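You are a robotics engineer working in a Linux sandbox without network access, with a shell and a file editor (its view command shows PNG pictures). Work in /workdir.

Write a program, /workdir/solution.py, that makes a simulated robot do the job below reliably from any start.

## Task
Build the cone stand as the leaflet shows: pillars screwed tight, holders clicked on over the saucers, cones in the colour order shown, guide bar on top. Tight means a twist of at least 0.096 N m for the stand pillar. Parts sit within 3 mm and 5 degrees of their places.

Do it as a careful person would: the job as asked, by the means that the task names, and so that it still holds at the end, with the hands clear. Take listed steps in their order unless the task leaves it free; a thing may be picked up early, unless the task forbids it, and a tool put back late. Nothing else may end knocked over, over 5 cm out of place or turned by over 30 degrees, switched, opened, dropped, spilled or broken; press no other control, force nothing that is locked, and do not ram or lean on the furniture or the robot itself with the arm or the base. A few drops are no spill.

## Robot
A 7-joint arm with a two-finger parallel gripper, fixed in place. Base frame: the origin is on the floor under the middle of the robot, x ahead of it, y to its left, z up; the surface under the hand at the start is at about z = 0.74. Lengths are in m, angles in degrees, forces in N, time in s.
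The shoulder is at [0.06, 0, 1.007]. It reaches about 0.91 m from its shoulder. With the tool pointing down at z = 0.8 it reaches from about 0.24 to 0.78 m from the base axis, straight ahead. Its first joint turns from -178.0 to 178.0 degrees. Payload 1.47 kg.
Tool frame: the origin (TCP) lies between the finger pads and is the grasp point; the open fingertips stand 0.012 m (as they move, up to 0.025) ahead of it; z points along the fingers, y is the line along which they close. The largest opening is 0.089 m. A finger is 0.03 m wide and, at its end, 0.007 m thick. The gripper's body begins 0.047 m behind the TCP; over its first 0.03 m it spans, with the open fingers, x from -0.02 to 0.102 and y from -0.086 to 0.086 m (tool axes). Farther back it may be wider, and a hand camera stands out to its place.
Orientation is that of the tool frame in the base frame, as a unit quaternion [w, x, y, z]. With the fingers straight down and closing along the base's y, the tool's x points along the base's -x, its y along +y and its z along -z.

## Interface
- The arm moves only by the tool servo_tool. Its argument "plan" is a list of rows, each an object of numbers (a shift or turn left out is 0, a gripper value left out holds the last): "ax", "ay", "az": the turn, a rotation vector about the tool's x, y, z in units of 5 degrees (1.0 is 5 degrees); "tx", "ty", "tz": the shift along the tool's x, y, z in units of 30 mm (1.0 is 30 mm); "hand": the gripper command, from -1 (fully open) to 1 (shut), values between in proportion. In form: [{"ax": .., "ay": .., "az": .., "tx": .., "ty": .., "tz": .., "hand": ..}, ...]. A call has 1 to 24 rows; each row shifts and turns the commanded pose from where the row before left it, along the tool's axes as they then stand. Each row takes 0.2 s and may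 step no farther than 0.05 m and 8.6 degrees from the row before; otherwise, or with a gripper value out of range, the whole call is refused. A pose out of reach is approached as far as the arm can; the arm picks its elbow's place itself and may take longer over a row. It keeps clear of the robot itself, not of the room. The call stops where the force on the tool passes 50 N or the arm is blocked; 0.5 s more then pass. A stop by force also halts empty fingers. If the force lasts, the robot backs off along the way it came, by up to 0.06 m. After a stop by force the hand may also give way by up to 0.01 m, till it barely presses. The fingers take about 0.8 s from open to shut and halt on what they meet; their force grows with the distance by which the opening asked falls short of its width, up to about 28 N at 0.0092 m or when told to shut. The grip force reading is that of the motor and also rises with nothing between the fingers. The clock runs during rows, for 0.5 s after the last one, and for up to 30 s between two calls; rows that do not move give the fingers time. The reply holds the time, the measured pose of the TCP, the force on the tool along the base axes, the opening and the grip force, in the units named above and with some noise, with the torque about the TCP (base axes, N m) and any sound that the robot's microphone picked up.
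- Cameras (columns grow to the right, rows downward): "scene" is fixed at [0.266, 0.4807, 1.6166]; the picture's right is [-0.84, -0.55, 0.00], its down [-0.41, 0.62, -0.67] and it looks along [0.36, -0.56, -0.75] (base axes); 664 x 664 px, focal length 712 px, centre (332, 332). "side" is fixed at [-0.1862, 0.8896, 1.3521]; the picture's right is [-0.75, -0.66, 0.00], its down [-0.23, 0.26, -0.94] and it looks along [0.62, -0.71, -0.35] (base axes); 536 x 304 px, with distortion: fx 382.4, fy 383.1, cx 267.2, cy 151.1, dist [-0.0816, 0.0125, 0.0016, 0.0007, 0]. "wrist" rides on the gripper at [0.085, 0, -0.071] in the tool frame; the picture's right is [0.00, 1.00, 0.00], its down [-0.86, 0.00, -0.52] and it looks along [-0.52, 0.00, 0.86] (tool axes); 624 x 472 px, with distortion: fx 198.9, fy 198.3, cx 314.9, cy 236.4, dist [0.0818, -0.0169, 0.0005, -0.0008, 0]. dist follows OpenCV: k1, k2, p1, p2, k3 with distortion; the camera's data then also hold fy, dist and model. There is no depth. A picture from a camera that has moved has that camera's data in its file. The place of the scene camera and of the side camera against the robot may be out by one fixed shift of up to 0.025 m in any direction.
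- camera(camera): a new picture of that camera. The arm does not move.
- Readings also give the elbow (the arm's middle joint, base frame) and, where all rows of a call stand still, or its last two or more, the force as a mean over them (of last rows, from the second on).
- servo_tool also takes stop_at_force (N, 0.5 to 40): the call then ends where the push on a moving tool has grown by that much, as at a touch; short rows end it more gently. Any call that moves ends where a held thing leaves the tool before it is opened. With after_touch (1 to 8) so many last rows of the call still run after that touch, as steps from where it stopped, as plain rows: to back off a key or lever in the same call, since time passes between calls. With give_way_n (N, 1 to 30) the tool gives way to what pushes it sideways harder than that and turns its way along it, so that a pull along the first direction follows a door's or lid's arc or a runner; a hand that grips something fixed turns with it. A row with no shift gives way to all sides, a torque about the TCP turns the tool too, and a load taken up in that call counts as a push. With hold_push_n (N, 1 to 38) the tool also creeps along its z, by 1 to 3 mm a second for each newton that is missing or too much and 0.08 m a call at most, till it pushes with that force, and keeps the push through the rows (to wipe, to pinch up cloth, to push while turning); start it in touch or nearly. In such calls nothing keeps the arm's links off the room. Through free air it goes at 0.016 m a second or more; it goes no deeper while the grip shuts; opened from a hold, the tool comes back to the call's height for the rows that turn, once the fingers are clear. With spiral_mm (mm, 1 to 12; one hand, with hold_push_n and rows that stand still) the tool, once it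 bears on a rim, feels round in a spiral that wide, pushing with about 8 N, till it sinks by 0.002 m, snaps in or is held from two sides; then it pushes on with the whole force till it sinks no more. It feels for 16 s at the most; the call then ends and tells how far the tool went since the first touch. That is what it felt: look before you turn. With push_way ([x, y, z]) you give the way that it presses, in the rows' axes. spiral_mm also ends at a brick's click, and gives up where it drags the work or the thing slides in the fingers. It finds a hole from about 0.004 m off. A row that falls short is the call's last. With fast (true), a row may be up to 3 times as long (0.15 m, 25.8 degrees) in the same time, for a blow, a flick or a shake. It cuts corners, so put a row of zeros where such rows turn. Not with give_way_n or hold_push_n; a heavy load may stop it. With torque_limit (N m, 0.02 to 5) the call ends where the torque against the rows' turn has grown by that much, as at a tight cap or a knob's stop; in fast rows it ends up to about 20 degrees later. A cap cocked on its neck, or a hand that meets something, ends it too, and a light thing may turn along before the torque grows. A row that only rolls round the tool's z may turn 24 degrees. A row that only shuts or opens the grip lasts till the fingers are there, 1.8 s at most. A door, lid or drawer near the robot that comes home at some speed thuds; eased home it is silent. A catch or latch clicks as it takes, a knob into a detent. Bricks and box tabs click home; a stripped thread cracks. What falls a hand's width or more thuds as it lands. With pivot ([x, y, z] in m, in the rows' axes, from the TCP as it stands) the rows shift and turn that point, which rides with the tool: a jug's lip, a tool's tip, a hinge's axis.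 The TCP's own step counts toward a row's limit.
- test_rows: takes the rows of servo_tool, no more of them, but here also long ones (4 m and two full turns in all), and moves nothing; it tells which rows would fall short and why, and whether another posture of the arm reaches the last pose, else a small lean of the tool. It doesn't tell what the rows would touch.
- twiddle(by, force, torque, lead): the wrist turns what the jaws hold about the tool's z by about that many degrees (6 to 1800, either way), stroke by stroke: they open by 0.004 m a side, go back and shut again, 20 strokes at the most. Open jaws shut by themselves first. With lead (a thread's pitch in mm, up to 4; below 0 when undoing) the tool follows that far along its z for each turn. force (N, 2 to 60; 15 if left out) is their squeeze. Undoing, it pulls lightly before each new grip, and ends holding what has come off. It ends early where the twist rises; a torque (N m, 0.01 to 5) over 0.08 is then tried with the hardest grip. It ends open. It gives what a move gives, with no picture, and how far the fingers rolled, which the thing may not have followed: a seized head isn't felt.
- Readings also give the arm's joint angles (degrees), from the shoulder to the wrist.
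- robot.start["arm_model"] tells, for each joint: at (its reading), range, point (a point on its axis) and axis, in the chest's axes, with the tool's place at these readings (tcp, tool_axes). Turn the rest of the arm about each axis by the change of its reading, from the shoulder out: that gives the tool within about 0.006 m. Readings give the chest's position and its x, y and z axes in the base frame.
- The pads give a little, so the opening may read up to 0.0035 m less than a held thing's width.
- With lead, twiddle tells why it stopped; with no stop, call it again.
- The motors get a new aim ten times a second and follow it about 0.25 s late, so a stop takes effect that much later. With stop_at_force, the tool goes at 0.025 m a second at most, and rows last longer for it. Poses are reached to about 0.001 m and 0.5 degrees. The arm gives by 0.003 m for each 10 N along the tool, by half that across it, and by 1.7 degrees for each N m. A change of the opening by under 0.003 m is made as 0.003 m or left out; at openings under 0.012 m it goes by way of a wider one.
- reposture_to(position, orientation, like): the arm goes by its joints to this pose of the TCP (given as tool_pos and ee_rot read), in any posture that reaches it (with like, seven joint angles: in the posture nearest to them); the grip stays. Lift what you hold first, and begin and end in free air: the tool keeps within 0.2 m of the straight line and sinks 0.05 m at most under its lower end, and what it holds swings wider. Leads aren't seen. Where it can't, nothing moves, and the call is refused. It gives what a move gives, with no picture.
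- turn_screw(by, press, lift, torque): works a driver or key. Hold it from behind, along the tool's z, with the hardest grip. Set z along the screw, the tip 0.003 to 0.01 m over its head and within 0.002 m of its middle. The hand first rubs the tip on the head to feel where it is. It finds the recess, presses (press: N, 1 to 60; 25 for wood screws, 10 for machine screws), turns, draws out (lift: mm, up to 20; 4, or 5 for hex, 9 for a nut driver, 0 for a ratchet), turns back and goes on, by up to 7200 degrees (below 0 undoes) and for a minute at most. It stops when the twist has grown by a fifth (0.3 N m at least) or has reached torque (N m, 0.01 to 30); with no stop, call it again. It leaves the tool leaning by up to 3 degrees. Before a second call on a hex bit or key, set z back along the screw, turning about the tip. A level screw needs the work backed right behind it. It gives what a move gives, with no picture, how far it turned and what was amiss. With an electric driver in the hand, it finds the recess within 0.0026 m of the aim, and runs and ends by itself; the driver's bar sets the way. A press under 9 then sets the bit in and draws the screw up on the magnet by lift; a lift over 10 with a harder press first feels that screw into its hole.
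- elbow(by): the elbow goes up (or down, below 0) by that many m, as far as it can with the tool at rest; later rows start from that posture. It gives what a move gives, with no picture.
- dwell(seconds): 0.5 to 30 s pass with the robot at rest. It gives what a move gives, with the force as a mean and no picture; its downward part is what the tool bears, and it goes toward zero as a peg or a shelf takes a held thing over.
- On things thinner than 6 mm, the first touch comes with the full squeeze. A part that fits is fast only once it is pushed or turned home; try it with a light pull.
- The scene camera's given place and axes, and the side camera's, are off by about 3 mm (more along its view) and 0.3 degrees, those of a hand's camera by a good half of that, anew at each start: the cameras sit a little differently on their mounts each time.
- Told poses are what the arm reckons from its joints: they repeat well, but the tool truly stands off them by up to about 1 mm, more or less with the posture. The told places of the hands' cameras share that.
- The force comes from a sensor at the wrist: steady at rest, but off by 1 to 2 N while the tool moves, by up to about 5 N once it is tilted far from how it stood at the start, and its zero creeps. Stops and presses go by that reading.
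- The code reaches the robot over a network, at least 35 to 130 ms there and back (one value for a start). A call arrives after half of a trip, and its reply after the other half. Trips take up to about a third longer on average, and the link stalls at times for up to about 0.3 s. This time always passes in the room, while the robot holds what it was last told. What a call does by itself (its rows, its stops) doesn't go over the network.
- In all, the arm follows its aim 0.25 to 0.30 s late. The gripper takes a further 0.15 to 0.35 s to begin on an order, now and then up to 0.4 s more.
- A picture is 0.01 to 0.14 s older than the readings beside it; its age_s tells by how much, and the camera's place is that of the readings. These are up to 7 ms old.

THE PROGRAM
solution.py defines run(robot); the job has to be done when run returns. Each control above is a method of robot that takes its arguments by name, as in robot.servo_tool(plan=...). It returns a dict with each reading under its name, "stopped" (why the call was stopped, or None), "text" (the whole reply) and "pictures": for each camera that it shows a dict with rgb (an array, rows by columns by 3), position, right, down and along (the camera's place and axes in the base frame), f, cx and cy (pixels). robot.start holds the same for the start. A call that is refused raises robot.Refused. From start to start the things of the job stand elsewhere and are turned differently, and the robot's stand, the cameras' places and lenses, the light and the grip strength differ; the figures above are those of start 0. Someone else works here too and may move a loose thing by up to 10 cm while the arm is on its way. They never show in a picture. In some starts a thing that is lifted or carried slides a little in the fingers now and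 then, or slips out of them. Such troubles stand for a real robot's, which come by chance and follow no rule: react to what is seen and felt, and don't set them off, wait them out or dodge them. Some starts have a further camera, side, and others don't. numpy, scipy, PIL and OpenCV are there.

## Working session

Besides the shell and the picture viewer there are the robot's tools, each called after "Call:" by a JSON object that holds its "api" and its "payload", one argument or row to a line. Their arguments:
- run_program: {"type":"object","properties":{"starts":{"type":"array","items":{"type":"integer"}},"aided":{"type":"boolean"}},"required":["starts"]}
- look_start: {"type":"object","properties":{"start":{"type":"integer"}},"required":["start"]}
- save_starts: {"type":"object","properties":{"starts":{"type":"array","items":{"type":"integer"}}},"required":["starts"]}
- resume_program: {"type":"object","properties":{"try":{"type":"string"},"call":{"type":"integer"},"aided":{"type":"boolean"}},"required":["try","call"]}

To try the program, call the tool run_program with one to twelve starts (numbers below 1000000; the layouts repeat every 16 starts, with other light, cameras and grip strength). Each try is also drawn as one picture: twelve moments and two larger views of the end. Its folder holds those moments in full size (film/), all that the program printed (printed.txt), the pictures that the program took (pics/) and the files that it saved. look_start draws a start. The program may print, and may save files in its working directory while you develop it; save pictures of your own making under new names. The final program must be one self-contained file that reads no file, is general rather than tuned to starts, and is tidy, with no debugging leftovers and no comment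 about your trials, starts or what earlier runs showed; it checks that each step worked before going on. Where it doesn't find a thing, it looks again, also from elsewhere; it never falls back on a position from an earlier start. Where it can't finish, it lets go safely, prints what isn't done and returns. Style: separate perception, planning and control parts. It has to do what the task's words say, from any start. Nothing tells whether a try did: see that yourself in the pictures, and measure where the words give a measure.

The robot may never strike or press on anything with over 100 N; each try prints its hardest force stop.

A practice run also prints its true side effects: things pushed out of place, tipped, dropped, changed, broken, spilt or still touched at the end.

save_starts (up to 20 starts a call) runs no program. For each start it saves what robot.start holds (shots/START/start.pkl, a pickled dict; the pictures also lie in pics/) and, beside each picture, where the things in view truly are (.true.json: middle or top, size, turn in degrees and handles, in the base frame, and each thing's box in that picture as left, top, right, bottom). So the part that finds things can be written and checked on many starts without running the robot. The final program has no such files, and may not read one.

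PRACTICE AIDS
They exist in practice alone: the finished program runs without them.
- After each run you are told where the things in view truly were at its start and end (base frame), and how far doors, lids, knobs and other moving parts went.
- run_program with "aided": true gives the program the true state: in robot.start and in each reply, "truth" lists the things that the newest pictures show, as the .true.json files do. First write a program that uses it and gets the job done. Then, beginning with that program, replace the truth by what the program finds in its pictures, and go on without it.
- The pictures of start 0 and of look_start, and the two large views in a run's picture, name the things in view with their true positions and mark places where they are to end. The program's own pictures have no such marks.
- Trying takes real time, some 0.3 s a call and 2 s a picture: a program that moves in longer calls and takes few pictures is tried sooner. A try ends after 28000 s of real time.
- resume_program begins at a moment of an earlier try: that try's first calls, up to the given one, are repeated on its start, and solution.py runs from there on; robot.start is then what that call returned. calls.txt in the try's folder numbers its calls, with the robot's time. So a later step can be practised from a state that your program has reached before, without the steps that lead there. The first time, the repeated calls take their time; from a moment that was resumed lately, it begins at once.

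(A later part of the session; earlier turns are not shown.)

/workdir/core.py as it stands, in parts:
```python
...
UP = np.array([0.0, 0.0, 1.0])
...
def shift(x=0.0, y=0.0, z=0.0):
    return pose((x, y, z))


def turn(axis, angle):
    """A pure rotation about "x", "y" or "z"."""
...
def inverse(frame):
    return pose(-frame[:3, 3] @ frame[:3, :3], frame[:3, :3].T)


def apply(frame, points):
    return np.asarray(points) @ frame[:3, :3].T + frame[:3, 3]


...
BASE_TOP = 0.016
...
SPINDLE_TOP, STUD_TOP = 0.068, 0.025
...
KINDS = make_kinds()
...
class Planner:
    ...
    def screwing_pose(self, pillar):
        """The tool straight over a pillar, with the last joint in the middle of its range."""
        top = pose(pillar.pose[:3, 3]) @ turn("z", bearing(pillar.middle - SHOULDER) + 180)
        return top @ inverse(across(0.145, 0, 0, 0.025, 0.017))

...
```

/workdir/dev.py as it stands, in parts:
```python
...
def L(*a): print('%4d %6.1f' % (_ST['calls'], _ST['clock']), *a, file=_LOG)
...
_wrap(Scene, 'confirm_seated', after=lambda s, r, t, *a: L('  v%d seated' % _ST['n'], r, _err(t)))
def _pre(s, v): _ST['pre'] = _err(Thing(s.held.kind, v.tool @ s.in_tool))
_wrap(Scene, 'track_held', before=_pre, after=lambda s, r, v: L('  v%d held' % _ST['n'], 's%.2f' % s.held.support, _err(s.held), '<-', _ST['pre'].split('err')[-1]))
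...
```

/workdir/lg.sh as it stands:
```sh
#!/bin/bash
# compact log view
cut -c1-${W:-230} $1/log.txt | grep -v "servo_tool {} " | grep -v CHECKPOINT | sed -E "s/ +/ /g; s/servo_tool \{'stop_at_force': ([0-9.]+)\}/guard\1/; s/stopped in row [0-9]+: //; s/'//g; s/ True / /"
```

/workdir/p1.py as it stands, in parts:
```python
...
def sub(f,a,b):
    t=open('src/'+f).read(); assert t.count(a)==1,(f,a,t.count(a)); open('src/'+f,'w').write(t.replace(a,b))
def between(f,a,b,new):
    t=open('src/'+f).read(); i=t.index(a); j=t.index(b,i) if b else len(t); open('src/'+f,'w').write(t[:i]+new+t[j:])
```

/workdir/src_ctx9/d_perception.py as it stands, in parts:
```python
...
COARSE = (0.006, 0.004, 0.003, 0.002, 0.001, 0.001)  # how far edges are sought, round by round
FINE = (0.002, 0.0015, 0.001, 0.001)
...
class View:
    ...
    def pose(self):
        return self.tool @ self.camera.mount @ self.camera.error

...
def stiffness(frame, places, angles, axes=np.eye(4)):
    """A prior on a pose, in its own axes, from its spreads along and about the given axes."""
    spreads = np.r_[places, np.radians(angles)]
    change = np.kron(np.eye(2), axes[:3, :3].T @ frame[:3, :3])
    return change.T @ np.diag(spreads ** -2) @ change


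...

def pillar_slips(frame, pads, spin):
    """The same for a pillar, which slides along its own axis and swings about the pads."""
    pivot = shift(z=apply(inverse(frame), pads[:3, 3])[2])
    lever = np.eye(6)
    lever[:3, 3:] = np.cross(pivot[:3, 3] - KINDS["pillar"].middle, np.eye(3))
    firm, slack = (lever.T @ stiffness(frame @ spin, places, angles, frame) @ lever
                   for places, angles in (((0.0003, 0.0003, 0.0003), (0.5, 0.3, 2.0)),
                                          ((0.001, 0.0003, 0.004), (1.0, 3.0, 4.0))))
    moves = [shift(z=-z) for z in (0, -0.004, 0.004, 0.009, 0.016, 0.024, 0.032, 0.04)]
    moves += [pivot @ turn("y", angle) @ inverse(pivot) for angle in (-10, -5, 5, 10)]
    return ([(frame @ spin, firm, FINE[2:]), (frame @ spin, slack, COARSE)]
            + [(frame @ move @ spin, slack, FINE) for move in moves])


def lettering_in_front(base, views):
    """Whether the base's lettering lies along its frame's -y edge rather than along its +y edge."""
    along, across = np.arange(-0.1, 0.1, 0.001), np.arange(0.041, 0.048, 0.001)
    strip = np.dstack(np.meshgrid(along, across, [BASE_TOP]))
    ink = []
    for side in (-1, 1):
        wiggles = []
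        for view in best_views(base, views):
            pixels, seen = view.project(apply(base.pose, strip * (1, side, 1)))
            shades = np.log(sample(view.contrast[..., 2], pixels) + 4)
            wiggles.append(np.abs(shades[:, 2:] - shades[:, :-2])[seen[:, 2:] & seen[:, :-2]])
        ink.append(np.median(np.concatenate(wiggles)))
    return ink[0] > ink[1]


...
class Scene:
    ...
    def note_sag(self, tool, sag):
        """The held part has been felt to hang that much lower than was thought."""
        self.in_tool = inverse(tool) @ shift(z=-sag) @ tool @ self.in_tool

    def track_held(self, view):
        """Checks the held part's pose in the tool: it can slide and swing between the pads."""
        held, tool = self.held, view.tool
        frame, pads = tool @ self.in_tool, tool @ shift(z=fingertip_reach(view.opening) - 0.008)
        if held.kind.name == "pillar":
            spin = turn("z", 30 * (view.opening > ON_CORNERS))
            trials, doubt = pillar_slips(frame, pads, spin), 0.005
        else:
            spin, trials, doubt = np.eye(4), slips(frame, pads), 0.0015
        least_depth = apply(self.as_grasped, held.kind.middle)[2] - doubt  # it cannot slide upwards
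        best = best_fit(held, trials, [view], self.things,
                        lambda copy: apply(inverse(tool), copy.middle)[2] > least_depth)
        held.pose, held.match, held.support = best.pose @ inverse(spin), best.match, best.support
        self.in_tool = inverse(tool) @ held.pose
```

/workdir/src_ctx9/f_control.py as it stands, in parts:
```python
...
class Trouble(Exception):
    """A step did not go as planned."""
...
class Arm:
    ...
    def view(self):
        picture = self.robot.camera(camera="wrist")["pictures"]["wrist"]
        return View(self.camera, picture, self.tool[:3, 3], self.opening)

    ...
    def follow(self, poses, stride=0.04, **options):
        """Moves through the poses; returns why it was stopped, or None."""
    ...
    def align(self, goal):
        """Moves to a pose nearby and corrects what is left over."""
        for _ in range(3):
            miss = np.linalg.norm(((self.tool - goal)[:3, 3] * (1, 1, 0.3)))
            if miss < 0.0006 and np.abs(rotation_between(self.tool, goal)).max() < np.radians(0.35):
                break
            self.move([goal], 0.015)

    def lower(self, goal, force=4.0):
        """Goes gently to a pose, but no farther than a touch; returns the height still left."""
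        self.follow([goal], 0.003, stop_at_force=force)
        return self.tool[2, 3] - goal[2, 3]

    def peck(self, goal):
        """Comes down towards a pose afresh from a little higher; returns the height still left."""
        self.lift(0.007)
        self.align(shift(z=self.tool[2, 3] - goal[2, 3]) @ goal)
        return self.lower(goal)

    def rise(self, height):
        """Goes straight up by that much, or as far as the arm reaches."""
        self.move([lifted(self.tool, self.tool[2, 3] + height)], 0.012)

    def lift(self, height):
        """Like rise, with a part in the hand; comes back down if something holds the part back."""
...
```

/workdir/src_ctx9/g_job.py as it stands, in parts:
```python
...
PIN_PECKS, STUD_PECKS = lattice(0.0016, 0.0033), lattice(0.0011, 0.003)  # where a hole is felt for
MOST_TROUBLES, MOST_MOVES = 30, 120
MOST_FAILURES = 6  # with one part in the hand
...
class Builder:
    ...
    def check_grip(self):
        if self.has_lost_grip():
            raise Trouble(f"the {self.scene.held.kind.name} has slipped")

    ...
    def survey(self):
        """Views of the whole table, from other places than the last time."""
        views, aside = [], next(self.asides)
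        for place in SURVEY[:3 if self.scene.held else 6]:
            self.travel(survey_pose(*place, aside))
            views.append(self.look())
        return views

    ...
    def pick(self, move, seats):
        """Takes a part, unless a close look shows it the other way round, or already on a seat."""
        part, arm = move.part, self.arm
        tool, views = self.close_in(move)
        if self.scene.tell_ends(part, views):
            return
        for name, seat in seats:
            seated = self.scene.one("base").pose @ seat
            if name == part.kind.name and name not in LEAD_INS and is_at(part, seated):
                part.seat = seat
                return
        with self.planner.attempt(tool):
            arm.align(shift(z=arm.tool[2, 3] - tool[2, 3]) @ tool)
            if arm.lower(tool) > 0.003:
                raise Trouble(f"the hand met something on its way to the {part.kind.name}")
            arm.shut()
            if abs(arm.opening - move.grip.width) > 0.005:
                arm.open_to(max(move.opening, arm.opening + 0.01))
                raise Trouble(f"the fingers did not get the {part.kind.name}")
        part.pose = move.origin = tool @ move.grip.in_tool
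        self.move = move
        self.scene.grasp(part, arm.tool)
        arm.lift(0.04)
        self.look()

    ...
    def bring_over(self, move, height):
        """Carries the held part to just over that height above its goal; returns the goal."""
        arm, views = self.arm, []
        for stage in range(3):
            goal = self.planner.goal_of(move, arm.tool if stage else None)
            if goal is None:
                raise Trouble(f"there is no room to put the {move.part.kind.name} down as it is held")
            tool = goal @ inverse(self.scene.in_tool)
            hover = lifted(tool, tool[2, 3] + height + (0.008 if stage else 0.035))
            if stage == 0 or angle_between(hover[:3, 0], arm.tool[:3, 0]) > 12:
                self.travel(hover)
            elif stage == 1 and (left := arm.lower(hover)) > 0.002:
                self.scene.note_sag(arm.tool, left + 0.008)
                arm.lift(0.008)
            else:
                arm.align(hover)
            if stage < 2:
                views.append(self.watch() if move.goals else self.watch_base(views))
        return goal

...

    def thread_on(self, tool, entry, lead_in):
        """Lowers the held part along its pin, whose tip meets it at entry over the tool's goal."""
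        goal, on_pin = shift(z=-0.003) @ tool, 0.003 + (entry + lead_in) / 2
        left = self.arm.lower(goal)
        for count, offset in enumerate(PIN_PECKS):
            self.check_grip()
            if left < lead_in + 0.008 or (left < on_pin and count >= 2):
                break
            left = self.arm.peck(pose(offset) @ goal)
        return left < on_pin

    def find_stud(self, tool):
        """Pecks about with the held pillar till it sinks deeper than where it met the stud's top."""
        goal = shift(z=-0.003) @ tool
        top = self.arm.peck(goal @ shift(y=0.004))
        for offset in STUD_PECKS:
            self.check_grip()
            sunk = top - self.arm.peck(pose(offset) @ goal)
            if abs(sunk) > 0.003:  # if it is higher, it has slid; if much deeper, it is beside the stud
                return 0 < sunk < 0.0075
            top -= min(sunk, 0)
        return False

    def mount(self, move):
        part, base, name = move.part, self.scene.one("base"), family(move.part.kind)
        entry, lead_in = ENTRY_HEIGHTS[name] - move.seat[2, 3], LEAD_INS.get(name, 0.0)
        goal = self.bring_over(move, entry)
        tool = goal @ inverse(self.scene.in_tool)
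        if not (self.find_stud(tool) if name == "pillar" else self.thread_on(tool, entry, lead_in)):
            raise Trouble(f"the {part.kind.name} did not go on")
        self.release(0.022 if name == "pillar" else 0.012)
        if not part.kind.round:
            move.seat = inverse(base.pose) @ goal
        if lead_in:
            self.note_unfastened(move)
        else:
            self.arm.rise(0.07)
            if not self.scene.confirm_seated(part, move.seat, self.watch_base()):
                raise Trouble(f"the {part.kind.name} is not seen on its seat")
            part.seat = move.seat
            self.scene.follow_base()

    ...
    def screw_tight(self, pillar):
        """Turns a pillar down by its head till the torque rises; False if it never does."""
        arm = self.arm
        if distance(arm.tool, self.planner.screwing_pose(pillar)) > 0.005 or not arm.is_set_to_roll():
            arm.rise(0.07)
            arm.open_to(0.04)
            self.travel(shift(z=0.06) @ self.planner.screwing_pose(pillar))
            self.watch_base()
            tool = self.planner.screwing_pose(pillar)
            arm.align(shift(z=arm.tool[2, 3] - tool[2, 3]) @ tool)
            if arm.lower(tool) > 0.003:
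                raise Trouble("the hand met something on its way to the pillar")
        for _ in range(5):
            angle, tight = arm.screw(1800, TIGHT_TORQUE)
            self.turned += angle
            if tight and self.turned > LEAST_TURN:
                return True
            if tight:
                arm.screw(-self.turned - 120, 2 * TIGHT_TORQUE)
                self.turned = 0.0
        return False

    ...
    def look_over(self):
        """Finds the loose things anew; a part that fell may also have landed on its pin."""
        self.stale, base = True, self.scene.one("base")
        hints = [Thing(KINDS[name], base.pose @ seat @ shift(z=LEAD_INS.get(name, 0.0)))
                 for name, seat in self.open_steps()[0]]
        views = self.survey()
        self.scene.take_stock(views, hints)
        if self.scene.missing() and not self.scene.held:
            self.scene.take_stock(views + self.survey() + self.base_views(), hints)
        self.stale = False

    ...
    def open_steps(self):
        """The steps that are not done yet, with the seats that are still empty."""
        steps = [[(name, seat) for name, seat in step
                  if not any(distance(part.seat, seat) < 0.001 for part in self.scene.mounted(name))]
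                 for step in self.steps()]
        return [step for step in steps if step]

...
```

```bash
cd /workdir && cat > p2.py <<'EOF'
from p1 import *
between('f_control.py',"    def lower(self","    def rise(self",'''    def lower(self, goal, force=4.0, stride=0.003):
        """Goes gently to a pose, but no farther than a touch; returns the height still left."""
        self.follow([goal], stride, stop_at_force=force)
        return self.tool[2, 3] - goal[2, 3]

    def descend(self, goal, *gentleness):
        """Like lower, after lining up straight over the pose."""
        self.align(shift(z=self.tool[2, 3] - goal[2, 3]) @ goal)
        return self.lower(goal, *gentleness)

''')
sub('g_job.py',"""            arm.align(shift(z=arm.tool[2, 3] - tool[2, 3]) @ tool)
            if arm.lower(tool) > 0.003:
                raise Trouble(f"the hand met""","""            if arm.descend(tool) > 0.003:
                raise Trouble(f"the hand met""")
sub('g_job.py',"""            tool = self.planner.screwing_pose(pillar)
            arm.align(shift(z=arm.tool[2, 3] - tool[2, 3]) @ tool)
            if arm.lower(tool) > 0.003:
""","""            if arm.descend(self.planner.screwing_pose(pillar)) > 0.003:
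""")
sub('g_job.py',"""            left = self.arm.peck(pose(offset) @ goal)
""","""            self.arm.lift(PECK_HEIGHT)
            left = self.arm.descend(pose(offset) @ goal)
""")
between('g_job.py',"    def find_stud(self","    def mount(self",'''    def find_stud(self, seated):
        """Pecks about with the held pillar till it sinks deeper than where it met the stud's top."""
        arm, scene, goal = self.arm, self.scene, shift(z=-0.003) @ seated
        top = arm.descend(goal @ inverse(scene.in_tool) @ shift(y=0.004), *LIGHT_TOUCH)
        sag = top - (STUD_TOP - BASE_TOP + 0.003)
        if sag < -0.005:
            return False
        if abs(sag) > 0.0015:
            scene.note_sag(arm.tool, sag)
            top -= sag
        for offset in STUD_PECKS:
            arm.lift(PECK_HEIGHT)
            self.check_grip()
            scene.track_swing(arm.view())  # a peck swings the pillar between the pads
            sunk = top - arm.descend(pose(offset) @ goal @ inverse(scene.in_tool))
            if abs(sunk) > 0.003:  # if it is higher, it has slid; if much deeper, it is beside the stud
                return 0 < sunk < 0.0075
            top -= min(sunk, 0)
        return False

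''')
sub('g_job.py',"""        tool = goal @ inverse(self.scene.in_tool)
        if not (self.find_stud(tool) if name == "pillar" else self.thread_on(tool, entry, lead_in)):
""","""        if not (self.find_stud(goal) if name == "pillar" else self.thread_on(goal, entry, lead_in)):
""")
sub('g_job.py',"""    def thread_on(self, tool, entry, lead_in):
        \"\"\"Lowers the held part along its pin, whose tip meets it at entry over the tool's goal.\"\"\"
        goal, on_pin = shift(z=-0.003) @ tool, 0.003 + (entry + lead_in) / 2
""","""    def thread_on(self, seated, entry, lead_in):
        \"\"\"Lowers the held part along its pin, whose tip meets it at entry over its seated pose.\"\"\"
        goal = shift(z=-0.003) @ seated @ inverse(self.scene.in_tool)
        on_pin = 0.003 + (entry + lead_in) / 2
""")
sub('g_job.py',"MOST_TROUBLES, MOST_MOVES","""PECK_HEIGHT = 0.007
LIGHT_TOUCH = (1.5, 0.0006)  # force and stride of a touch that leaves a held part as it hangs
MOST_TROUBLES, MOST_MOVES""")
between('d_perception.py',"def pillar_slips(","def lettering_in_front",'''def pillar_prior(frame, pads, spin, places, angles):
    """A prior for a held pillar, which slides along its own axis and swings about the pads."""
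    lever = np.eye(6)
    lever[:3, 3:] = np.cross(UP * apply(inverse(frame), pads[:3, 3]) - KINDS["pillar"].middle, np.eye(3))
    return lever.T @ stiffness(frame @ spin, places, angles, frame) @ lever


def pillar_slips(frame, pads, spin):
    """Like slips, for a pillar; spin tells how its six sides lie between the pads."""
    firm = pillar_prior(frame, pads, spin, (0.0003, 0.0003, 0.0003), (0.5, 0.3, 2.0))
    slack = pillar_prior(frame, pads, spin, (0.001, 0.0003, 0.004), (1.0, 3.0, 4.0))
    pivot = shift(z=apply(inverse(frame), pads[:3, 3])[2])
    moves = [shift(z=-z) for z in (0, -0.004, 0.004, 0.009, 0.016, 0.024, 0.032, 0.04)]
    moves += [pivot @ turn("y", angle) @ inverse(pivot) for angle in (-10, -5, 5, 10)]
    return ([(frame @ spin, firm, FINE[2:]), (frame @ spin, slack, COARSE)]
            + [(frame @ move @ spin, slack, FINE) for move in moves])


def pillar_swings(frame, pads, spin):
    """The one trial for a pillar that may have swung a little, but has not slid."""
    return [(frame @ spin, pillar_prior(frame, pads, spin, [0.0003] * 3, (0.5, 2.0, 2.0)), COARSE)]


''')
sub('d_perception.py',"def track_held(self, view):","def track_held(self, view, pillar_trials=pillar_slips):")
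sub('d_perception.py',"trials, doubt = pillar_slips(frame, pads, spin), 0.005","trials, doubt = pillar_trials(frame, pads, spin), 0.005")
sub('g_job.py',"scene.track_swing(arm.view())  #","scene.track_held(arm.view(), pillar_swings)  #")
EOF
python p2.py; sed -i 's/^def _pre(s, v):/def _pre(s, v, *a):/; s/after=lambda s, r, v: L(.  v%d held/after=lambda s, r, v, *a: L('"'"'  v%d held/' dev.py; grep -n "v%d held" dev.py | cut -c1-120
cat > dev_pil.py <<'EOF'
_mount = Builder.mount
def _m(B, move):
    res = []
    for k in range(6):
        goal = B.bring_over(move, STUD_TOP - BASE_TOP); n = _ST['n']
        ok = B.find_stud(goal); res.append((ok, _ST['n'] - n)); L('RESULT', res[-1])
        B.arm.lift(0.04)
    print(res); _mount(B, move)
Builder.mount = _m
EOF
DROP="{'stop':'saucer'}" python build.py dev.py,dev_pil.py; awk 'length>105' src/*.py; grep -n "peck(" src/*.py
```

```text
61:_wrap(Scene, 'track_held', before=_pre, after=lambda s, r, v, *a: L('  v%d held' % _ST['n'], 's%.2f' % s.held.support
```

Call:
{"api": "run_program", "payload": {
  "starts": [102,100,81,78],
  "aided": true
}}

```text
start 102: the program ran to its end; ended at 452 s after 117 calls; force stops 0; side effects: none; picture: runs/051_start102/film.png
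truly, at the start (base frame, m): cone stand base middle [0.568, 0.001, 0.774], turned 161.0 degrees; cone saucer middle [0.521, 0.269, 0.755], turned 107.0 degrees; overlocker cone middle [0.76, 0.417, 0.799], turned 159.0 degrees; cone saucer middle [0.617, 0.3, 0.755], turned 90.0 degrees; overlocker cone middle [0.389, 0.374, 0.763], turned -91.0 degrees; cone saucer middle [0.712, 0.3, 0.755], turned 90.0 degrees; overlocker cone middle [0.587, 0.433, 0.799], turned 72.0 degrees; thread guide bar middle [0.624, -0.298, 0.761], turned 1.0 degrees; stand pillar middle [0.643, -0.228, 0.839], turned 91.0 degrees; stand pillar middle [0.723, -0.227, 0.839], turned 91.0 degrees; cone holder middle [0.563, -0.237, 0.764], turned -124.0 degrees; cone holder middle [0.588, -0.168, 0.764], turned 3.0 degrees; cone holder middle [0.688, -0.174, 0.764], turned 90.0 degrees; pillar parts board middle [0.623, -0.223, 0.749], turned -89.0 degrees
truly, at the end (base frame, m): cone stand base middle [0.568, 0.0, 0.774], turned 161.0 degrees; cone saucer middle [0.521, 0.269, 0.755], turned 107.0 degrees; overlocker cone middle [0.76, 0.417, 0.799], turned 159.0 degrees; cone saucer middle [0.617, 0.3, 0.755], turned 90.0 degrees; overlocker cone middle [0.389, 0.374, 0.763], turned -91.0 degrees; cone saucer middle [0.712, 0.3, 0.755], turned 90.0 degrees; overlocker cone middle [0.587, 0.433, 0.799], turned 72.0 degrees; thread guide bar middle [0.624, -0.298, 0.761], turned 1.0 degrees; stand pillar middle [0.687, -0.047, 0.846], turned 77.0 degrees; stand pillar middle [0.445, 0.038, 0.846], turned 107.0 degrees; cone holder middle [0.566, -0.239, 0.764], turned -61.0 degrees; cone holder middle [0.588, -0.171, 0.764], turned -60.0 degrees; cone holder middle [0.686, -0.174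, 0.764], turned 140.0 degrees; pillar parts board middle [0.623, -0.223, 0.749], turned -89.0 degrees; cone parts board middle [0.617, 0.35, 0.744], turned -90.0 degrees; cone stand leaflet middle [0.866, 0.07, 0.873], turned -89.0 degrees
41 T the part is held back
91 T the part is held back
RuntimeError: stopped as asked at saucer
end 117 {}

start 100: the program ran to its end; ended at 500 s after 141 calls; force stops 0; side effects: none; picture: runs/051_start100/film.png
truly, at the start (base frame, m): cone stand base middle [0.671, 0.009, 0.774], turned -85.0 degrees; cone saucer middle [0.506, 0.195, 0.754], turned -98.0 degrees; overlocker cone middle [0.744, 0.378, 0.799], turned 120.0 degrees; cone saucer middle [0.617, 0.25, 0.755], turned 90.0 degrees; overlocker cone middle [0.389, 0.284, 0.763], turned 94.0 degrees; cone saucer middle [0.712, 0.25, 0.755], turned 90.0 degrees; overlocker cone middle [0.623, 0.386, 0.799], turned -103.0 degrees; thread guide bar middle [0.617, -0.355, 0.761], turned 0.0 degrees; stand pillar middle [0.637, -0.285, 0.839], turned 90.0 degrees; stand pillar middle [0.717, -0.285, 0.839], turned 90.0 degrees; cone holder middle [0.507, -0.144, 0.755], turned -16.0 degrees; cone holder middle [0.588, -0.286, 0.764], turned -51.0 degrees; cone holder middle [0.677, -0.223, 0.764], turned 28.0 degrees; cone parts board middle [0.617, 0.3, 0.744], turned -90.0 degrees
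truly, at the end (base frame, m): cone stand base middle [0.671, 0.009, 0.774], turned -86.0 degrees; cone saucer middle [0.506, 0.195, 0.754], turned -98.0 degrees; overlocker cone middle [0.744, 0.378, 0.799], turned 120.0 degrees; cone saucer middle [0.617, 0.25, 0.755], turned 90.0 degrees; overlocker cone middle [0.389, 0.284, 0.763], turned 94.0 degrees; cone saucer middle [0.712, 0.25, 0.755], turned 90.0 degrees; overlocker cone middle [0.623, 0.386, 0.799], turned -103.0 degrees; thread guide bar middle [0.617, -0.355, 0.761], turned 0.0 degrees; stand pillar middle [0.666, 0.137, 0.846], turned 161.0 degrees; stand pillar middle [0.685, -0.118, 0.846], turned 69.0 degrees; cone holder middle [0.507, -0.144, 0.755], turned -16.0 degrees; cone holder middle [0.586, -0.287, 0.764], turned -113.0 degrees; cone holder middle [0.678, -0.224, 0.764], turned -21.0 degrees; cone stand leaflet middle [0.862, 0.011, 0.873], turned -90.0 degrees; pillar parts board middle [0.617, -0.28, 0.749], turned -90.0 degrees
55 T the part is held back
78 T no part for the next step is found within reach
117 T the part is held back
RuntimeError: stopped as asked at saucer
end 141 {}

start 81: the program ran to its end; ended at 446 s after 125 calls; force stops 0; side effects: none; picture: runs/051_start81/film.png
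truly, at the start (base frame, m): cone stand base middle [0.625, -0.085, 0.774], turned 91.0 degrees; cone saucer middle [0.469, 0.21, 0.755], turned -62.0 degrees; overlocker cone middle [0.704, 0.279, 0.799], turned 50.0 degrees; cone saucer middle [0.575, 0.147, 0.755], turned 91.0 degrees; overlocker cone middle [0.413, 0.362, 0.763], turned 43.0 degrees; cone saucer middle [0.69, 0.146, 0.755], turned -60.0 degrees; overlocker cone middle [0.555, 0.254, 0.799], turned 173.0 degrees; thread guide bar middle [0.617, -0.455, 0.761], turned 0.0 degrees; stand pillar middle [0.637, -0.385, 0.839], turned 90.0 degrees; stand pillar middle [0.717, -0.385, 0.839], turned 90.0 degrees; cone holder middle [0.67, -0.328, 0.764], turned -124.0 degrees; cone holder middle [0.517, -0.242, 0.755], turned 60.0 degrees; cone holder middle [0.564, -0.367, 0.764], turned 120.0 degrees
truly, at the end (base frame, m): cone stand base middle [0.623, -0.084, 0.774], turned 91.0 degrees; cone saucer middle [0.469, 0.21, 0.755], turned -62.0 degrees; overlocker cone middle [0.704, 0.279, 0.799], turned 50.0 degrees; cone saucer middle [0.575, 0.147, 0.755], turned 91.0 degrees; overlocker cone middle [0.413, 0.362, 0.763], turned 43.0 degrees; cone saucer middle [0.69, 0.146, 0.755], turned -60.0 degrees; overlocker cone middle [0.555, 0.254, 0.799], turned 173.0 degrees; thread guide bar middle [0.617, -0.455, 0.761], turned 0.0 degrees; stand pillar middle [0.619, -0.212, 0.846], turned 128.0 degrees; stand pillar middle [0.616, 0.043, 0.846], turned 97.0 degrees; cone holder middle [0.673, -0.33, 0.764], turned -62.0 degrees; cone holder middle [0.517, -0.242, 0.755], turned 60.0 degrees; cone holder middle [0.563, -0.368, 0.764], turned 169.0 degrees; cone parts board middle [0.608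, 0.213, 0.744], turned -90.0 degrees; cone stand leaflet middle [0.862, -0.089, 0.873], turned -90.0 degrees; blue sample shorts middle [0.599, 0.443, 0.771], its own corners (two of the hem, then the upper outer ends) [[0.558, 0.403, 0.741], [0.685, 0.431, 0.742], [0.65, 0.481, 0.741], [0.514, 0.49, 0.741]], the middle of its top edge [0.603, 0.551, 0.744], 23% lying open
49 T the part is held back
98 T the part is held back
RuntimeError: stopped as asked at saucer
end 125 {}

start 78: the program ran to its end; ended at 465 s after 126 calls; force stops 0; side effects: none; picture: runs/051_start78/film.png
truly, at the start (base frame, m): cone stand base middle [0.556, -0.032, 0.774], turned 95.0 degrees; cone saucer middle [0.488, 0.199, 0.755], turned 17.0 degrees; overlocker cone middle [0.807, 0.403, 0.763], turned -36.0 degrees; cone saucer middle [0.578, 0.227, 0.755], turned 45.0 degrees; overlocker cone middle [0.474, 0.324, 0.799], turned -159.0 degrees; cone saucer middle [0.712, 0.2, 0.755], turned 90.0 degrees; overlocker cone middle [0.622, 0.326, 0.799], turned 2.0 degrees; thread guide bar middle [0.617, -0.405, 0.761], turned 0.0 degrees; stand pillar middle [0.637, -0.335, 0.839], turned 90.0 degrees; stand pillar middle [0.717, -0.335, 0.839], turned 90.0 degrees; cone holder middle [0.627, -0.278, 0.764], turned -93.0 degrees; cone holder middle [0.587, -0.344, 0.764], turned -78.0 degrees; cone holder middle [0.65, -0.18, 0.755], turned 140.0 degrees; cone parts board middle [0.617, 0.25, 0.744], turned -90.0 degrees; blue sample shorts middle [0.599, 0.493, 0.771], its own corners (two of the hem, then the upper outer ends) [[0.558, 0.453, 0.741], [0.685, 0.481, 0.742], [0.649, 0.531, 0.741], [0.514, 0.54, 0.741]], the middle of its top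 edge [0.603, 0.601, 0.744], 23% lying open
truly, at the end (base frame, m): cone stand base middle [0.555, -0.032, 0.774], turned 95.0 degrees; cone saucer middle [0.488, 0.199, 0.755], turned 17.0 degrees; overlocker cone middle [0.807, 0.403, 0.763], turned -36.0 degrees; cone saucer middle [0.578, 0.227, 0.755], turned 45.0 degrees; overlocker cone middle [0.474, 0.324, 0.799], turned -159.0 degrees; cone saucer middle [0.712, 0.2, 0.755], turned 90.0 degrees; overlocker cone middle [0.622, 0.326, 0.799], turned 2.0 degrees; thread guide bar middle [0.617, -0.405, 0.761], turned 0.0 degrees; stand pillar middle [0.562, -0.16, 0.846], turned 123.0 degrees; stand pillar middle [0.538, 0.095, 0.846], turned 94.0 degrees; cone holder middle [0.627, -0.278, 0.764], turned -93.0 degrees; cone holder middle [0.587, -0.344, 0.764], turned -78.0 degrees; cone holder middle [0.65, -0.18, 0.755], turned 140.0 degrees; cone parts board middle [0.617, 0.25, 0.744], turned -90.0 degrees; cone stand leaflet middle [0.862, -0.039, 0.873], turned -90.0 degrees
44 T the part is held back
99 T the part is held back
RuntimeError: stopped as asked at saucer
end 126 {}
```

```bash
cd /workdir && for s in 102 100 81 78; do echo == $s; W=190 ./lg.sh runs/051_start$s | grep "lowered\|held\|PICK\|TROUB\|track\|STOCK\|MISS" | grep -B7 "held back" | cut -c1-110; done; W=190 ./lg.sh runs/051_start100 | awk '$1>=56 && $1<=100' | grep -v "guard" | cut -c1-150
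```

```text
== 102
 32 86.6 lowered, left 0.1 mm, xy off [ 0.2 -0.5]
 33 86.6 v14 held s0.33 pillar m0.41 err [-0.4 -0.1 -0. ] tilt 0/0 <- [-0.4 -0.1 -0. ] tilt 0/0
 33 86.6 v14 track base m0.49 err [-0.9 -0.1 -0.2] tilt 0/0 yaw -0.0
 35 91.9 lowered, left 12.4 mm, xy off [ 0. -0.3]
 37 92.9 v15 held s0.34 pillar m0.44 err [-0. 0.1 0.6] tilt 0/0 <- [-0. 0.1 0.6] tilt 0/0
 39 95.6 lowered, left 8.4 mm, xy off [ 0.8 -0.3]
 41 97.5 lowered, left 0.0 mm, xy off [-0.8 -0.4]
 41 97.5 TROUBLE the part is held back
--
 81 284.4 lowered, left -0.7 mm, xy off [ 0. -0.1]
 82 284.4 v28 held s0.28 pillar m0.33 err [-0.2 -0.5 0.2] tilt 0/0 <- [-0.3 -0.5 0.2] tilt 0/0
 82 284.4 v28 track base m0.54 err [ 0.2 -0.4 -0.1] tilt 0/0 yaw -0.4
 84 289.3 lowered, left 12.2 mm, xy off [-0.3 0.7]
 86 290.3 v29 held s0.28 pillar m0.32 err [-0.1 -0.1 0.2] tilt 0/0 <- [-0.1 -0. 0.2] tilt 0/0
 89 293.9 lowered, left 8.2 mm, xy off [-0.4 -0.1]
 91 296.2 lowered, left 0.0 mm, xy off [0. 0.]
 91 296.2 TROUBLE the part is held back
== 100
 40 98.1 v15 held s0.33 pillar m0.36 err [-0.4 -0.2 -0.1] tilt 0/1 <- [-0.4 -0.2 -0.1] tilt 0/1
 42 100.6 lowered, left 11.2 mm, xy off [-0. -0.2]
 44 101.6 v16 held s0.34 pillar m0.38 err [-0.2 -0.6 0. ] tilt 0/0 <- [-0.1 -0.5 0. ] tilt 0/0
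 47 105.0 lowered, left 11.9 mm, xy off [0. 0.7]
 49 106.0 v17 held s0.34 pillar m0.38 err [0.1 0.5 0.5] tilt 0/0 <- [0.1 0.5 0.5] tilt 0/0
 53 110.2 lowered, left 8.1 mm, xy off [-0.7 0.7]
 55 112.1 lowered, left -0.2 mm, xy off [ 0.8 -0.6]
 55 112.1 TROUBLE the part is held back
--
 104 334.8 lowered, left -0.1 mm, xy off [ 0.2 -0.1]
 105 334.8 v36 held s0.33 pillar m0.40 err [ 0. -0.4 -0.1] tilt 0/0 <- [-0. -0.4 -0.1] tilt 0/0
 105 334.8 v36 track base m0.54 err [ 0.1 -1.1 -0.1] tilt 0/0 yaw 0.3
 109 341.2 lowered, left 12.2 mm, xy off [-0.3 0.4]
 111 342.2 v37 held s0.35 pillar m0.42 err [ 0.4 -0.8 0.5] tilt 0/0 <- [ 0.4 -0.8 0.5] tilt 0/0
 115 346.4 lowered, left 8.0 mm, xy off [-0.1 0.1]
 117 348.3 lowered, left 0.0 mm, xy off [ 0.2 -0.4]
 117 348.3 TROUBLE the part is held back
== 81
 35 85.3 v14 track base m0.46 err [-0.8 0.2 -0.2] tilt 0/0 yaw -0.0
 37 90.2 lowered, left 12.0 mm, xy off [ 0.5 -0.2]
 39 91.2 v15 held s0.36 pillar m0.44 err [ 0.4 0.3 -0.1] tilt 0/0 <- [ 0.5 0.3 -0.1] tilt 0/0
 41 93.8 lowered, left 12.1 mm, xy off [-0.7 0.1]
 43 94.8 v16 held s0.34 pillar m0.40 err [-0. 0.8 -0. ] tilt 0/0 <- [ 0.1 0.8 -0. ] tilt 0/0
 47 99.3 lowered, left 7.9 mm, xy off [ 0.1 -0.2]
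 49 101.7 lowered, left 4.0 mm, xy off [ 1.7 -0.4]
 49 101.7 TROUBLE the part is held back
--
 86 276.5 lowered, left 0.6 mm, xy off [0. 0.3]
 88 277.3 v29 held s0.30 pillar m0.32 err [-1.1 0.8 -0.1] tilt 0/0 <- [-1.1 0.9 -0. ] tilt 0/0
 88 277.3 v29 track base m0.50 err [-1.1 1.7 -0.3] tilt 0/0 yaw 0.5
 92 283.4 lowered, left 12.4 mm, xy off [0.4 0.2]
 94 284.3 v30 held s0.28 pillar m0.27 err [-0.3 0.4 0.2] tilt 0/0 <- [-0.1 0.4 0.2] tilt 0/0
 96 287.1 lowered, left 8.5 mm, xy off [-0.1 -0.5]
 98 289.6 lowered, left 3.3 mm, xy off [1.8 0.6]
 98 289.6 TROUBLE the part is held back
== 78
 34 93.0 lowered, left -0.1 mm, xy off [ 0.2 -0.2]
 35 93.0 v14 held s0.34 pillar m0.42 err [ 0.7 -0.5 -0.2] tilt 0/0 <- [ 0.7 -0.5 -0.2] tilt 0/0
 35 93.0 v14 track base m0.51 err [ 0.8 -0.3 -0.2] tilt 0/0 yaw 0.3
 37 98.2 lowered, left 12.2 mm, xy off [-0.3 -0. ]
 39 99.3 v15 held s0.36 pillar m0.43 err [ 0.3 -0.9 0.2] tilt 0/0 <- [ 0.3 -0.9 0.2] tilt 0/0
 42 103.0 lowered, left 8.3 mm, xy off [ 0.5 -0.1]
 44 105.1 lowered, left 0.0 mm, xy off [0. 0.]
 44 105.1 TROUBLE the part is held back
--
 81 286.2 v28 track base m0.50 err [ 0.3 0.3 -0.2] tilt 0/0 yaw -0.1
 85 293.0 lowered, left 12.2 mm, xy off [0.7 0.6]
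 87 294.1 v29 held s0.30 pillar m0.33 err [ 0.8 -0.4 0.4] tilt 0/0 <- [ 0.8 -0.4 0.4] tilt 0/0
 91 298.6 lowered, left 11.7 mm, xy off [0.2 0.2]
 93 299.8 v30 held s0.23 pillar m0.23 err [ 1.4 -0.2 12.2] tilt 1/0 <- [ 0.5 -0.2 12.1] tilt 0/0
 97 303.8 lowered, left 20.2 mm, xy off [ 0.8 -1.4]
 99 305.9 lowered, left -0.1 mm, xy off [-0.1 0.2]
 99 305.9 TROUBLE the part is held back
 69 136.1 STOCK v18-23 missing [] base 0.44
 69 136.1 pillar m0.42 err [ 0.3 -0.7 -5. ] tilt 0/0 [0.666 0.137 0.846]
 69 136.1 MISSED stand pillar [0.717, -0.285, 0.839] 0
 73 161.2 v24 track base m0.48 err [ 0.4 -0.3 -0.1] tilt 0/0 yaw 0.1
 74 166.1 lowered, left -0.8 mm, xy off [ 0.9 -0.4]
 75 231.0 twiddle {by: 1800, force: 15, torque: 0.13, lead: 1.25} [0.6668, 0.1376, 0.9018] F [0.1, 0.0, 0.1] w 0.0263 J2 37 J3 -31 J7 170 fingers roll
 76 274.0 twiddle {by: 1800, force: 15, torque: 0.13, lead: 1.25} [0.6667, 0.1375, 0.9002] F [0.2, -0.1, 0.0] w 0.0263 J2 33 J3 3 J7 2 fingers rolled:
 78 275.8 v25 track base m0.45 err [ 0.4 -0.4 -0.1] tilt 0/0 yaw 0.1
 78 275.8 TROUBLE no part for the next step is found within reach
 92 300.4 STOCK v26-31 missing [] base 0.45
 92 300.4 pillar m0.39 err [0.4 0.1 0.1] tilt 0/0 [ 0.717 -0.285 0.839]
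 92 300.4 PICK pillar [ 0.717 -0.285 0.839] mount cost 0.5 lean 7 w 0.017
 95 319.5 v32 refine pillar m0.46 err [0.2 0.2 0.1] tilt 0/0
 97 320.7 v33 refine pillar m0.45 err [0.1 0. 0.1] tilt 0/0
 98 324.3 lowered, left -1.1 mm, xy off [-0.1 -0.2]
```

```bash
cd /workdir && sed -n '/^def clashes/,/^def slips/p' src/d_perception.py; sed -n '/^class Scene/,/def grasp/p' src/d_perception.py
```

```text
def clashes(thing, others):
    """Whether the thing would take up the same room as one of the others."""
    middle = thing.kind.solids[0].corners.mean(axis=0)
    core = apply(thing.pose, np.vstack([middle, (thing.kind.solids[0].corners + middle) / 2]))
    return any(other.kind.bulk.gap(apply(inverse(other.pose), core)).min() < -0.002
               for other in others if other.kind.colour != "wood" or thing.kind.colour == "wood")


def level_under(point, things):
    """The height of the table, a board or the base under a point."""
    spot = np.array([point[0], point[1], TABLE + 0.004])
    plates = [thing.kind.solids[0] for thing in things if thing.kind.plate and thing.gap(spot) < 0]
    return TABLE + max((plate.corners[:, 2].max() for plate in plates), default=0.0)


def laid_flat(thing, level):
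    """The pose nearest to the thing's in which it rests on a level surface."""
    swing = min((tilt - thing.tilt for tilt in thing.kind.level_tilts), key=abs)
    hinge = unit(np.cross(UP, thing.pose[:3, 2])) * np.radians(swing)
    frame = pose(thing.middle, cv2.Rodrigues(hinge)[0] @ thing.pose[:3, :3]) @ pose(-thing.kind.middle)
    return shift(z=level - apply(frame, thing.kind.corners)[:, 2].min()) @ frame


def propped_poses(saucer, things):
    """The poses nearest to a saucer's in which it leans on the edge of a board or of the base."""
    radius, foot = saucer.kind.corners[:, 0].max(), saucer.pose[:3, 3]
    for plate in (thing for thing in things if thing.kind.plate):
        solid = plate.kind.solids[0]
        gaps = solid.normals @ apply(inverse(plate.pose), foot) + solid.offsets
        side = np.argmax(gaps - np.abs(solid.normals[:, 2]))
        if -0.005 < gaps[side] < radius:
            tilt = np.arctan2(solid.corners[:, 2].max(), max(gaps[side], 0) + radius)
            downhill = bearing(plate.pose[:3, :3] @ solid.normals[side])
            yield (shift(*foot[:2], TABLE + radius * np.sin(tilt)) @ turn("z", downhill)
                   @ turn("y", np.degrees(tilt)))


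def settle(thing, views, others):
    """Takes the thing to rest on what is under it, unless the views speak against that."""
    level = level_under(thing.middle, others) if thing.kind.loose else TABLE
    flat = Thing(thing.kind, laid_flat(thing, level), slack=FLAT)
    corners = apply(flat.pose, thing.kind.corners) + 0.004 * UP
    sunk = thing.kind.loose and any(other.gap(corners).min() < -0.002
                                    for other in others if not other.kind.loose)
    rests = [flat] if abs(flat.middle[2] - thing.middle[2]) < 0.006 and not sunk else []
    if thing.kind.name == "saucer":
        rests += [Thing(thing.kind, frame, slack=(0.0005, 1.0))
                  for frame in propped_poses(thing, others)]
    for rest in rests:
        fit({rest: resting_stiffness(rest)}, views, others, reaches=(0.003, 0.002, 0.001, 0.001))
    best = max(rests, key=lambda rest: rest.match, default=thing)
    alike = angle_between(best.pose[:3, 2], thing.pose[:3, 2]) < 6
    if best.match > (0.7 if alike else 0.9) * thing.match or not thing.kind.loose:
        thing.pose, thing.match, thing.slack = best.pose, best.match, best.slack


def poses_round(thing, away, count):
    """The thing's pose and some beside it, from which to start a fit."""
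    return [thing.pose] + [shift(*offset) @ thing.pose for offset in lathe((away, 0), sides=count)]


def is_borne(thing, known):
    """Whether there is something for a thing to rest on; a pillar is too long to stay up anywhere."""
    if thing.kind.name == "pillar":
        return room_under(thing.edge_points, []) < 0.04
    return room_under(thing.edge_points, known) < 0.025


def distinct(trials, count):
    """The best things among trials of (merit, thing), each with a place of its own."""
    found = []
    for _, thing in sorted(trials, key=lambda trial: -trial[0]):
        if len(found) < count and not clashes(thing, found):
            found.append(thing)
    return found


def find(kind, count, slices, known, earlier, may_have_fallen):
    """Up to count things of a kind, apart from the known things. Earlier poses serve as hints."""
    seeds = [(1.0, rest, place) for rest, place in search(kind, slices, 2 * count + 1)]
    if kind.name == "pillar":
        seeds += [(1.4, kind.rests[0], board.pose @ shift(*peg))
                  for board in known if board.kind.name == "pillar board" for peg in PEGS]
    starts = [(favour, Thing(kind, place @ turn("z", flip) @ rest.frame, slack=rest.slack), known)
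              for favour, rest, place in seeds for flip in rest.flips]
    unmounted = [thing for thing in known if thing.seat is None]  # a part may sit over mounted ones
    starts += [(1.1, Thing(kind, frame, slack=thing.slack), unmounted) for thing in earlier
               for frame in (poses_round(thing, 0.011, 6) if kind.name == "pillar" else [thing.pose])]
    if may_have_fallen:
        starts += [(0.9, thing, unmounted) for thing in search_fallen(kind, slices, known, count + 6)]
    trials = []
    for favour, thing, rivals in starts:
        views = best_views(thing, slices.views)
        if views and not clashes(thing, rivals):
            fit({thing: resting_stiffness(thing)}, views, known)
            if thing.match > kind.least_match and not clashes(thing, rivals) and is_borne(thing, known):
                trials.append((favour * thing.match, thing))
    sure = [thing for thing in distinct(trials, count) if thing.match > 0.275]
    if kind.name == "pillar" and may_have_fallen and len(sure) < count:
        on_white = search_on_white(kind, slices.views, known + sure)
        trials += [(pillar.match, pillar) for pillar in on_white]
    found = distinct(trials, count)
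    for thing in found:
        settle(thing, best_views(thing, slices.views) or slices.views, known)
        lies = kind.name == "pillar" and thing.attitude == "lying"
        if lies and pin_lead(thing, slices.views, known) <= 0:
            thing.pose = turned_over(thing).pose
    return found


def slips(frame, pads):
class Scene:
    """What is known of the things on the table and in the hand."""

    def __init__(self):
        self.things = []
        self.held = self.in_tool = self.as_grasped = None
        self.doubted = []  # places at which a thing seemed to be gone
        self.bare_table = self.cloth_height = np.zeros((len(GRID_X), len(GRID_Y)))

    def one(self, name):
        return next((thing for thing in self.things if thing.kind.name == name), None)

    def loose(self, name):
        return [thing for thing in self.things if thing.kind.name == name and thing.seat is None]

    def mounted(self, name=None):
        return [thing for thing in self.things
                if thing.seat is not None and name in (None, thing.kind.name)]

    def missing(self):
        return [kind.name for kind in KINDS.values()
                if sum(thing.kind is kind for thing in self.things) < kind.count]

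    def take_stock(self, views, hints=()):
        """Finds anew all that is neither mounted nor held; hints are where a part may have fallen."""
        slices, known = Slices(views), []
        held = [self.held] if self.held else []
        for kind in KINDS.values():
            count = kind.count - sum(thing.kind is kind for thing in self.mounted() + held)
            earlier = [thing for thing in self.loose(kind.name) if thing is not self.held]
            hinted = [hint for hint in hints if hint.kind is kind]
            found = find(kind, count, slices, known, earlier + hinted, bool(hinted)) if count else []
            if held and kind.loose:  # what it hides is taken to be still there
                found = (found + [thing for thing in earlier if not clashes(thing, found)])[:count]
            if earlier and not kind.loose:
                for thing in found:
                    turned = earlier[0].pose[:3, 0] @ thing.pose[:3, 0] < 0 and kind.plate
                    earlier[0].pose = thing.pose @ turn("z", 180 * turned)
                found = earlier
            known += found
            if kind.name == "base":
                self.follow_base()
                known += self.mounted()
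        self.things = known + held
        self.bare_table = slices.at("table", 0.0) > 0.3
        self.cloth_height = np.max([height * (slices.at("cloth", height) > 0.5)
                                    for height in (0.012, 0.026, 0.04, 0.055)], axis=0)

    def calibrate(self, views):
        """Fits the camera's mount on the large flat things, and tells the base's front."""
        plates = [thing for thing in self.things if thing.kind.plate]
        for _ in range(2):
            for thing in plates:
                thing.pose = laid_flat(thing, TABLE)
            priors = {thing: resting_stiffness(thing) for thing in plates}
            fit(priors, views, self.things, calibrate=True)
        base = self.one("base")
        if not lettering_in_front(base, views):
            base.pose = base.pose @ turn("z", 180)

    def follow_base(self):
        for thing in self.mounted():
            thing.pose = self.one("base").pose @ thing.seat

    def doubt(self, thing):
        """Notes that a thing seems gone; False if it seemed so before and was found there again."""
        first = all(np.linalg.norm(thing.middle - place) > 0.005 for place in self.doubted)
        self.doubted.append(thing.middle)
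        return first

    def moved_part(self, view):
        """A loose part whose place now shows bare ground, or None."""
        for part in self.things:
            if part.kind.loose and part.seat is None and part is not self.held:
                if bare_rim(part, view, self.things)[0] > 0.85 and self.doubt(part):
                    return part
        return None

    def adopt(self, thing, fitted, view):
        """Gives a thing its fitted pose, unless the view leaves a doubt that it is still there."""
        others = [other for other in self.things if other is not thing]
        if not is_shown(fitted, view, others) and self.doubt(thing):
            return False
        thing.pose, thing.match = fitted.pose, fitted.match
        return True

    def track_base(self, views):
        """Fits the base anew from close views; False if the last one does not show it there."""
        base = self.one("base")
        trial = base.pose, resting_stiffness(base, 0.005, 10.0), COARSE
        shown = self.adopt(base, best_fit(base, [trial], views, self.things), views[-1])
        self.follow_base()
        return shown

    def refine(self, part, views):
        """Fits a loose part anew from close views; False if the last one does not show it there."""
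        height, tilt = np.minimum(part.slack, (0.0015, 4.0))
        trials = [(frame, stiffness(frame, (0.003, 0.003, height), (tilt, tilt, 8.0)), FINE)
                  for frame in poses_round(part, 0.005, 4)]
        return self.adopt(part, best_fit(part, trials, views, self.things), views[-1])

    def tell_ends(self, part, views):
        """Swaps a part's ends if close views show that they were mixed up; True if it did."""
        others = [thing for thing in self.things if thing is not part]
        if part.kind.name == "saucer":
            contrast = wall_contrast(part, views[-1])
            upturned = part.attitude == "upturned"
            wrong = contrast is not None and (contrast > HOLLOW_CONTRAST) == upturned
        elif part.kind.name == "pillar" and part.attitude == "lying":
            wrong = pin_lead(part, views, others) < -0.1
        else:
            wrong = False
        if wrong:
            part.pose = turned_over(part).pose
        return wrong

    def confirm_seated(self, part, seat, view):
        """Whether a part that was let go is seen on its seat, rather than beside or over it."""
        seated = self.one("base").pose @ seat
        trial = seated, stiffness(seated, (0.0015, 0.0015, 0.0005), (0.5, 0.5, 1.0)), FINE
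        best = best_fit(part, [trial], [view], self.things)
        part.match, part.slack = best.match, (0.003, 6.0)
        others = [other for other in self.things if other is not part]
        return is_shown(best, view, others) and distance(best.pose, seated) < 0.004

    def grasp(self, part, tool):
```

```bash
cd /workdir && cat > p2.py <<'EOF'
from p1 import *
sub('g_job.py',"""                 for name, seat in self.open_steps()[0]]
        views = self.survey()""","""                 for name, seat in self.open_steps()[0] if not self.unfastened]
        views = self.survey()""")
EOF
python p2.py; DROP="{'pillar':(0.7,2),'stop':'saucer'}" SEED=5 python build.py dev.py
```

```text
(no output)
```

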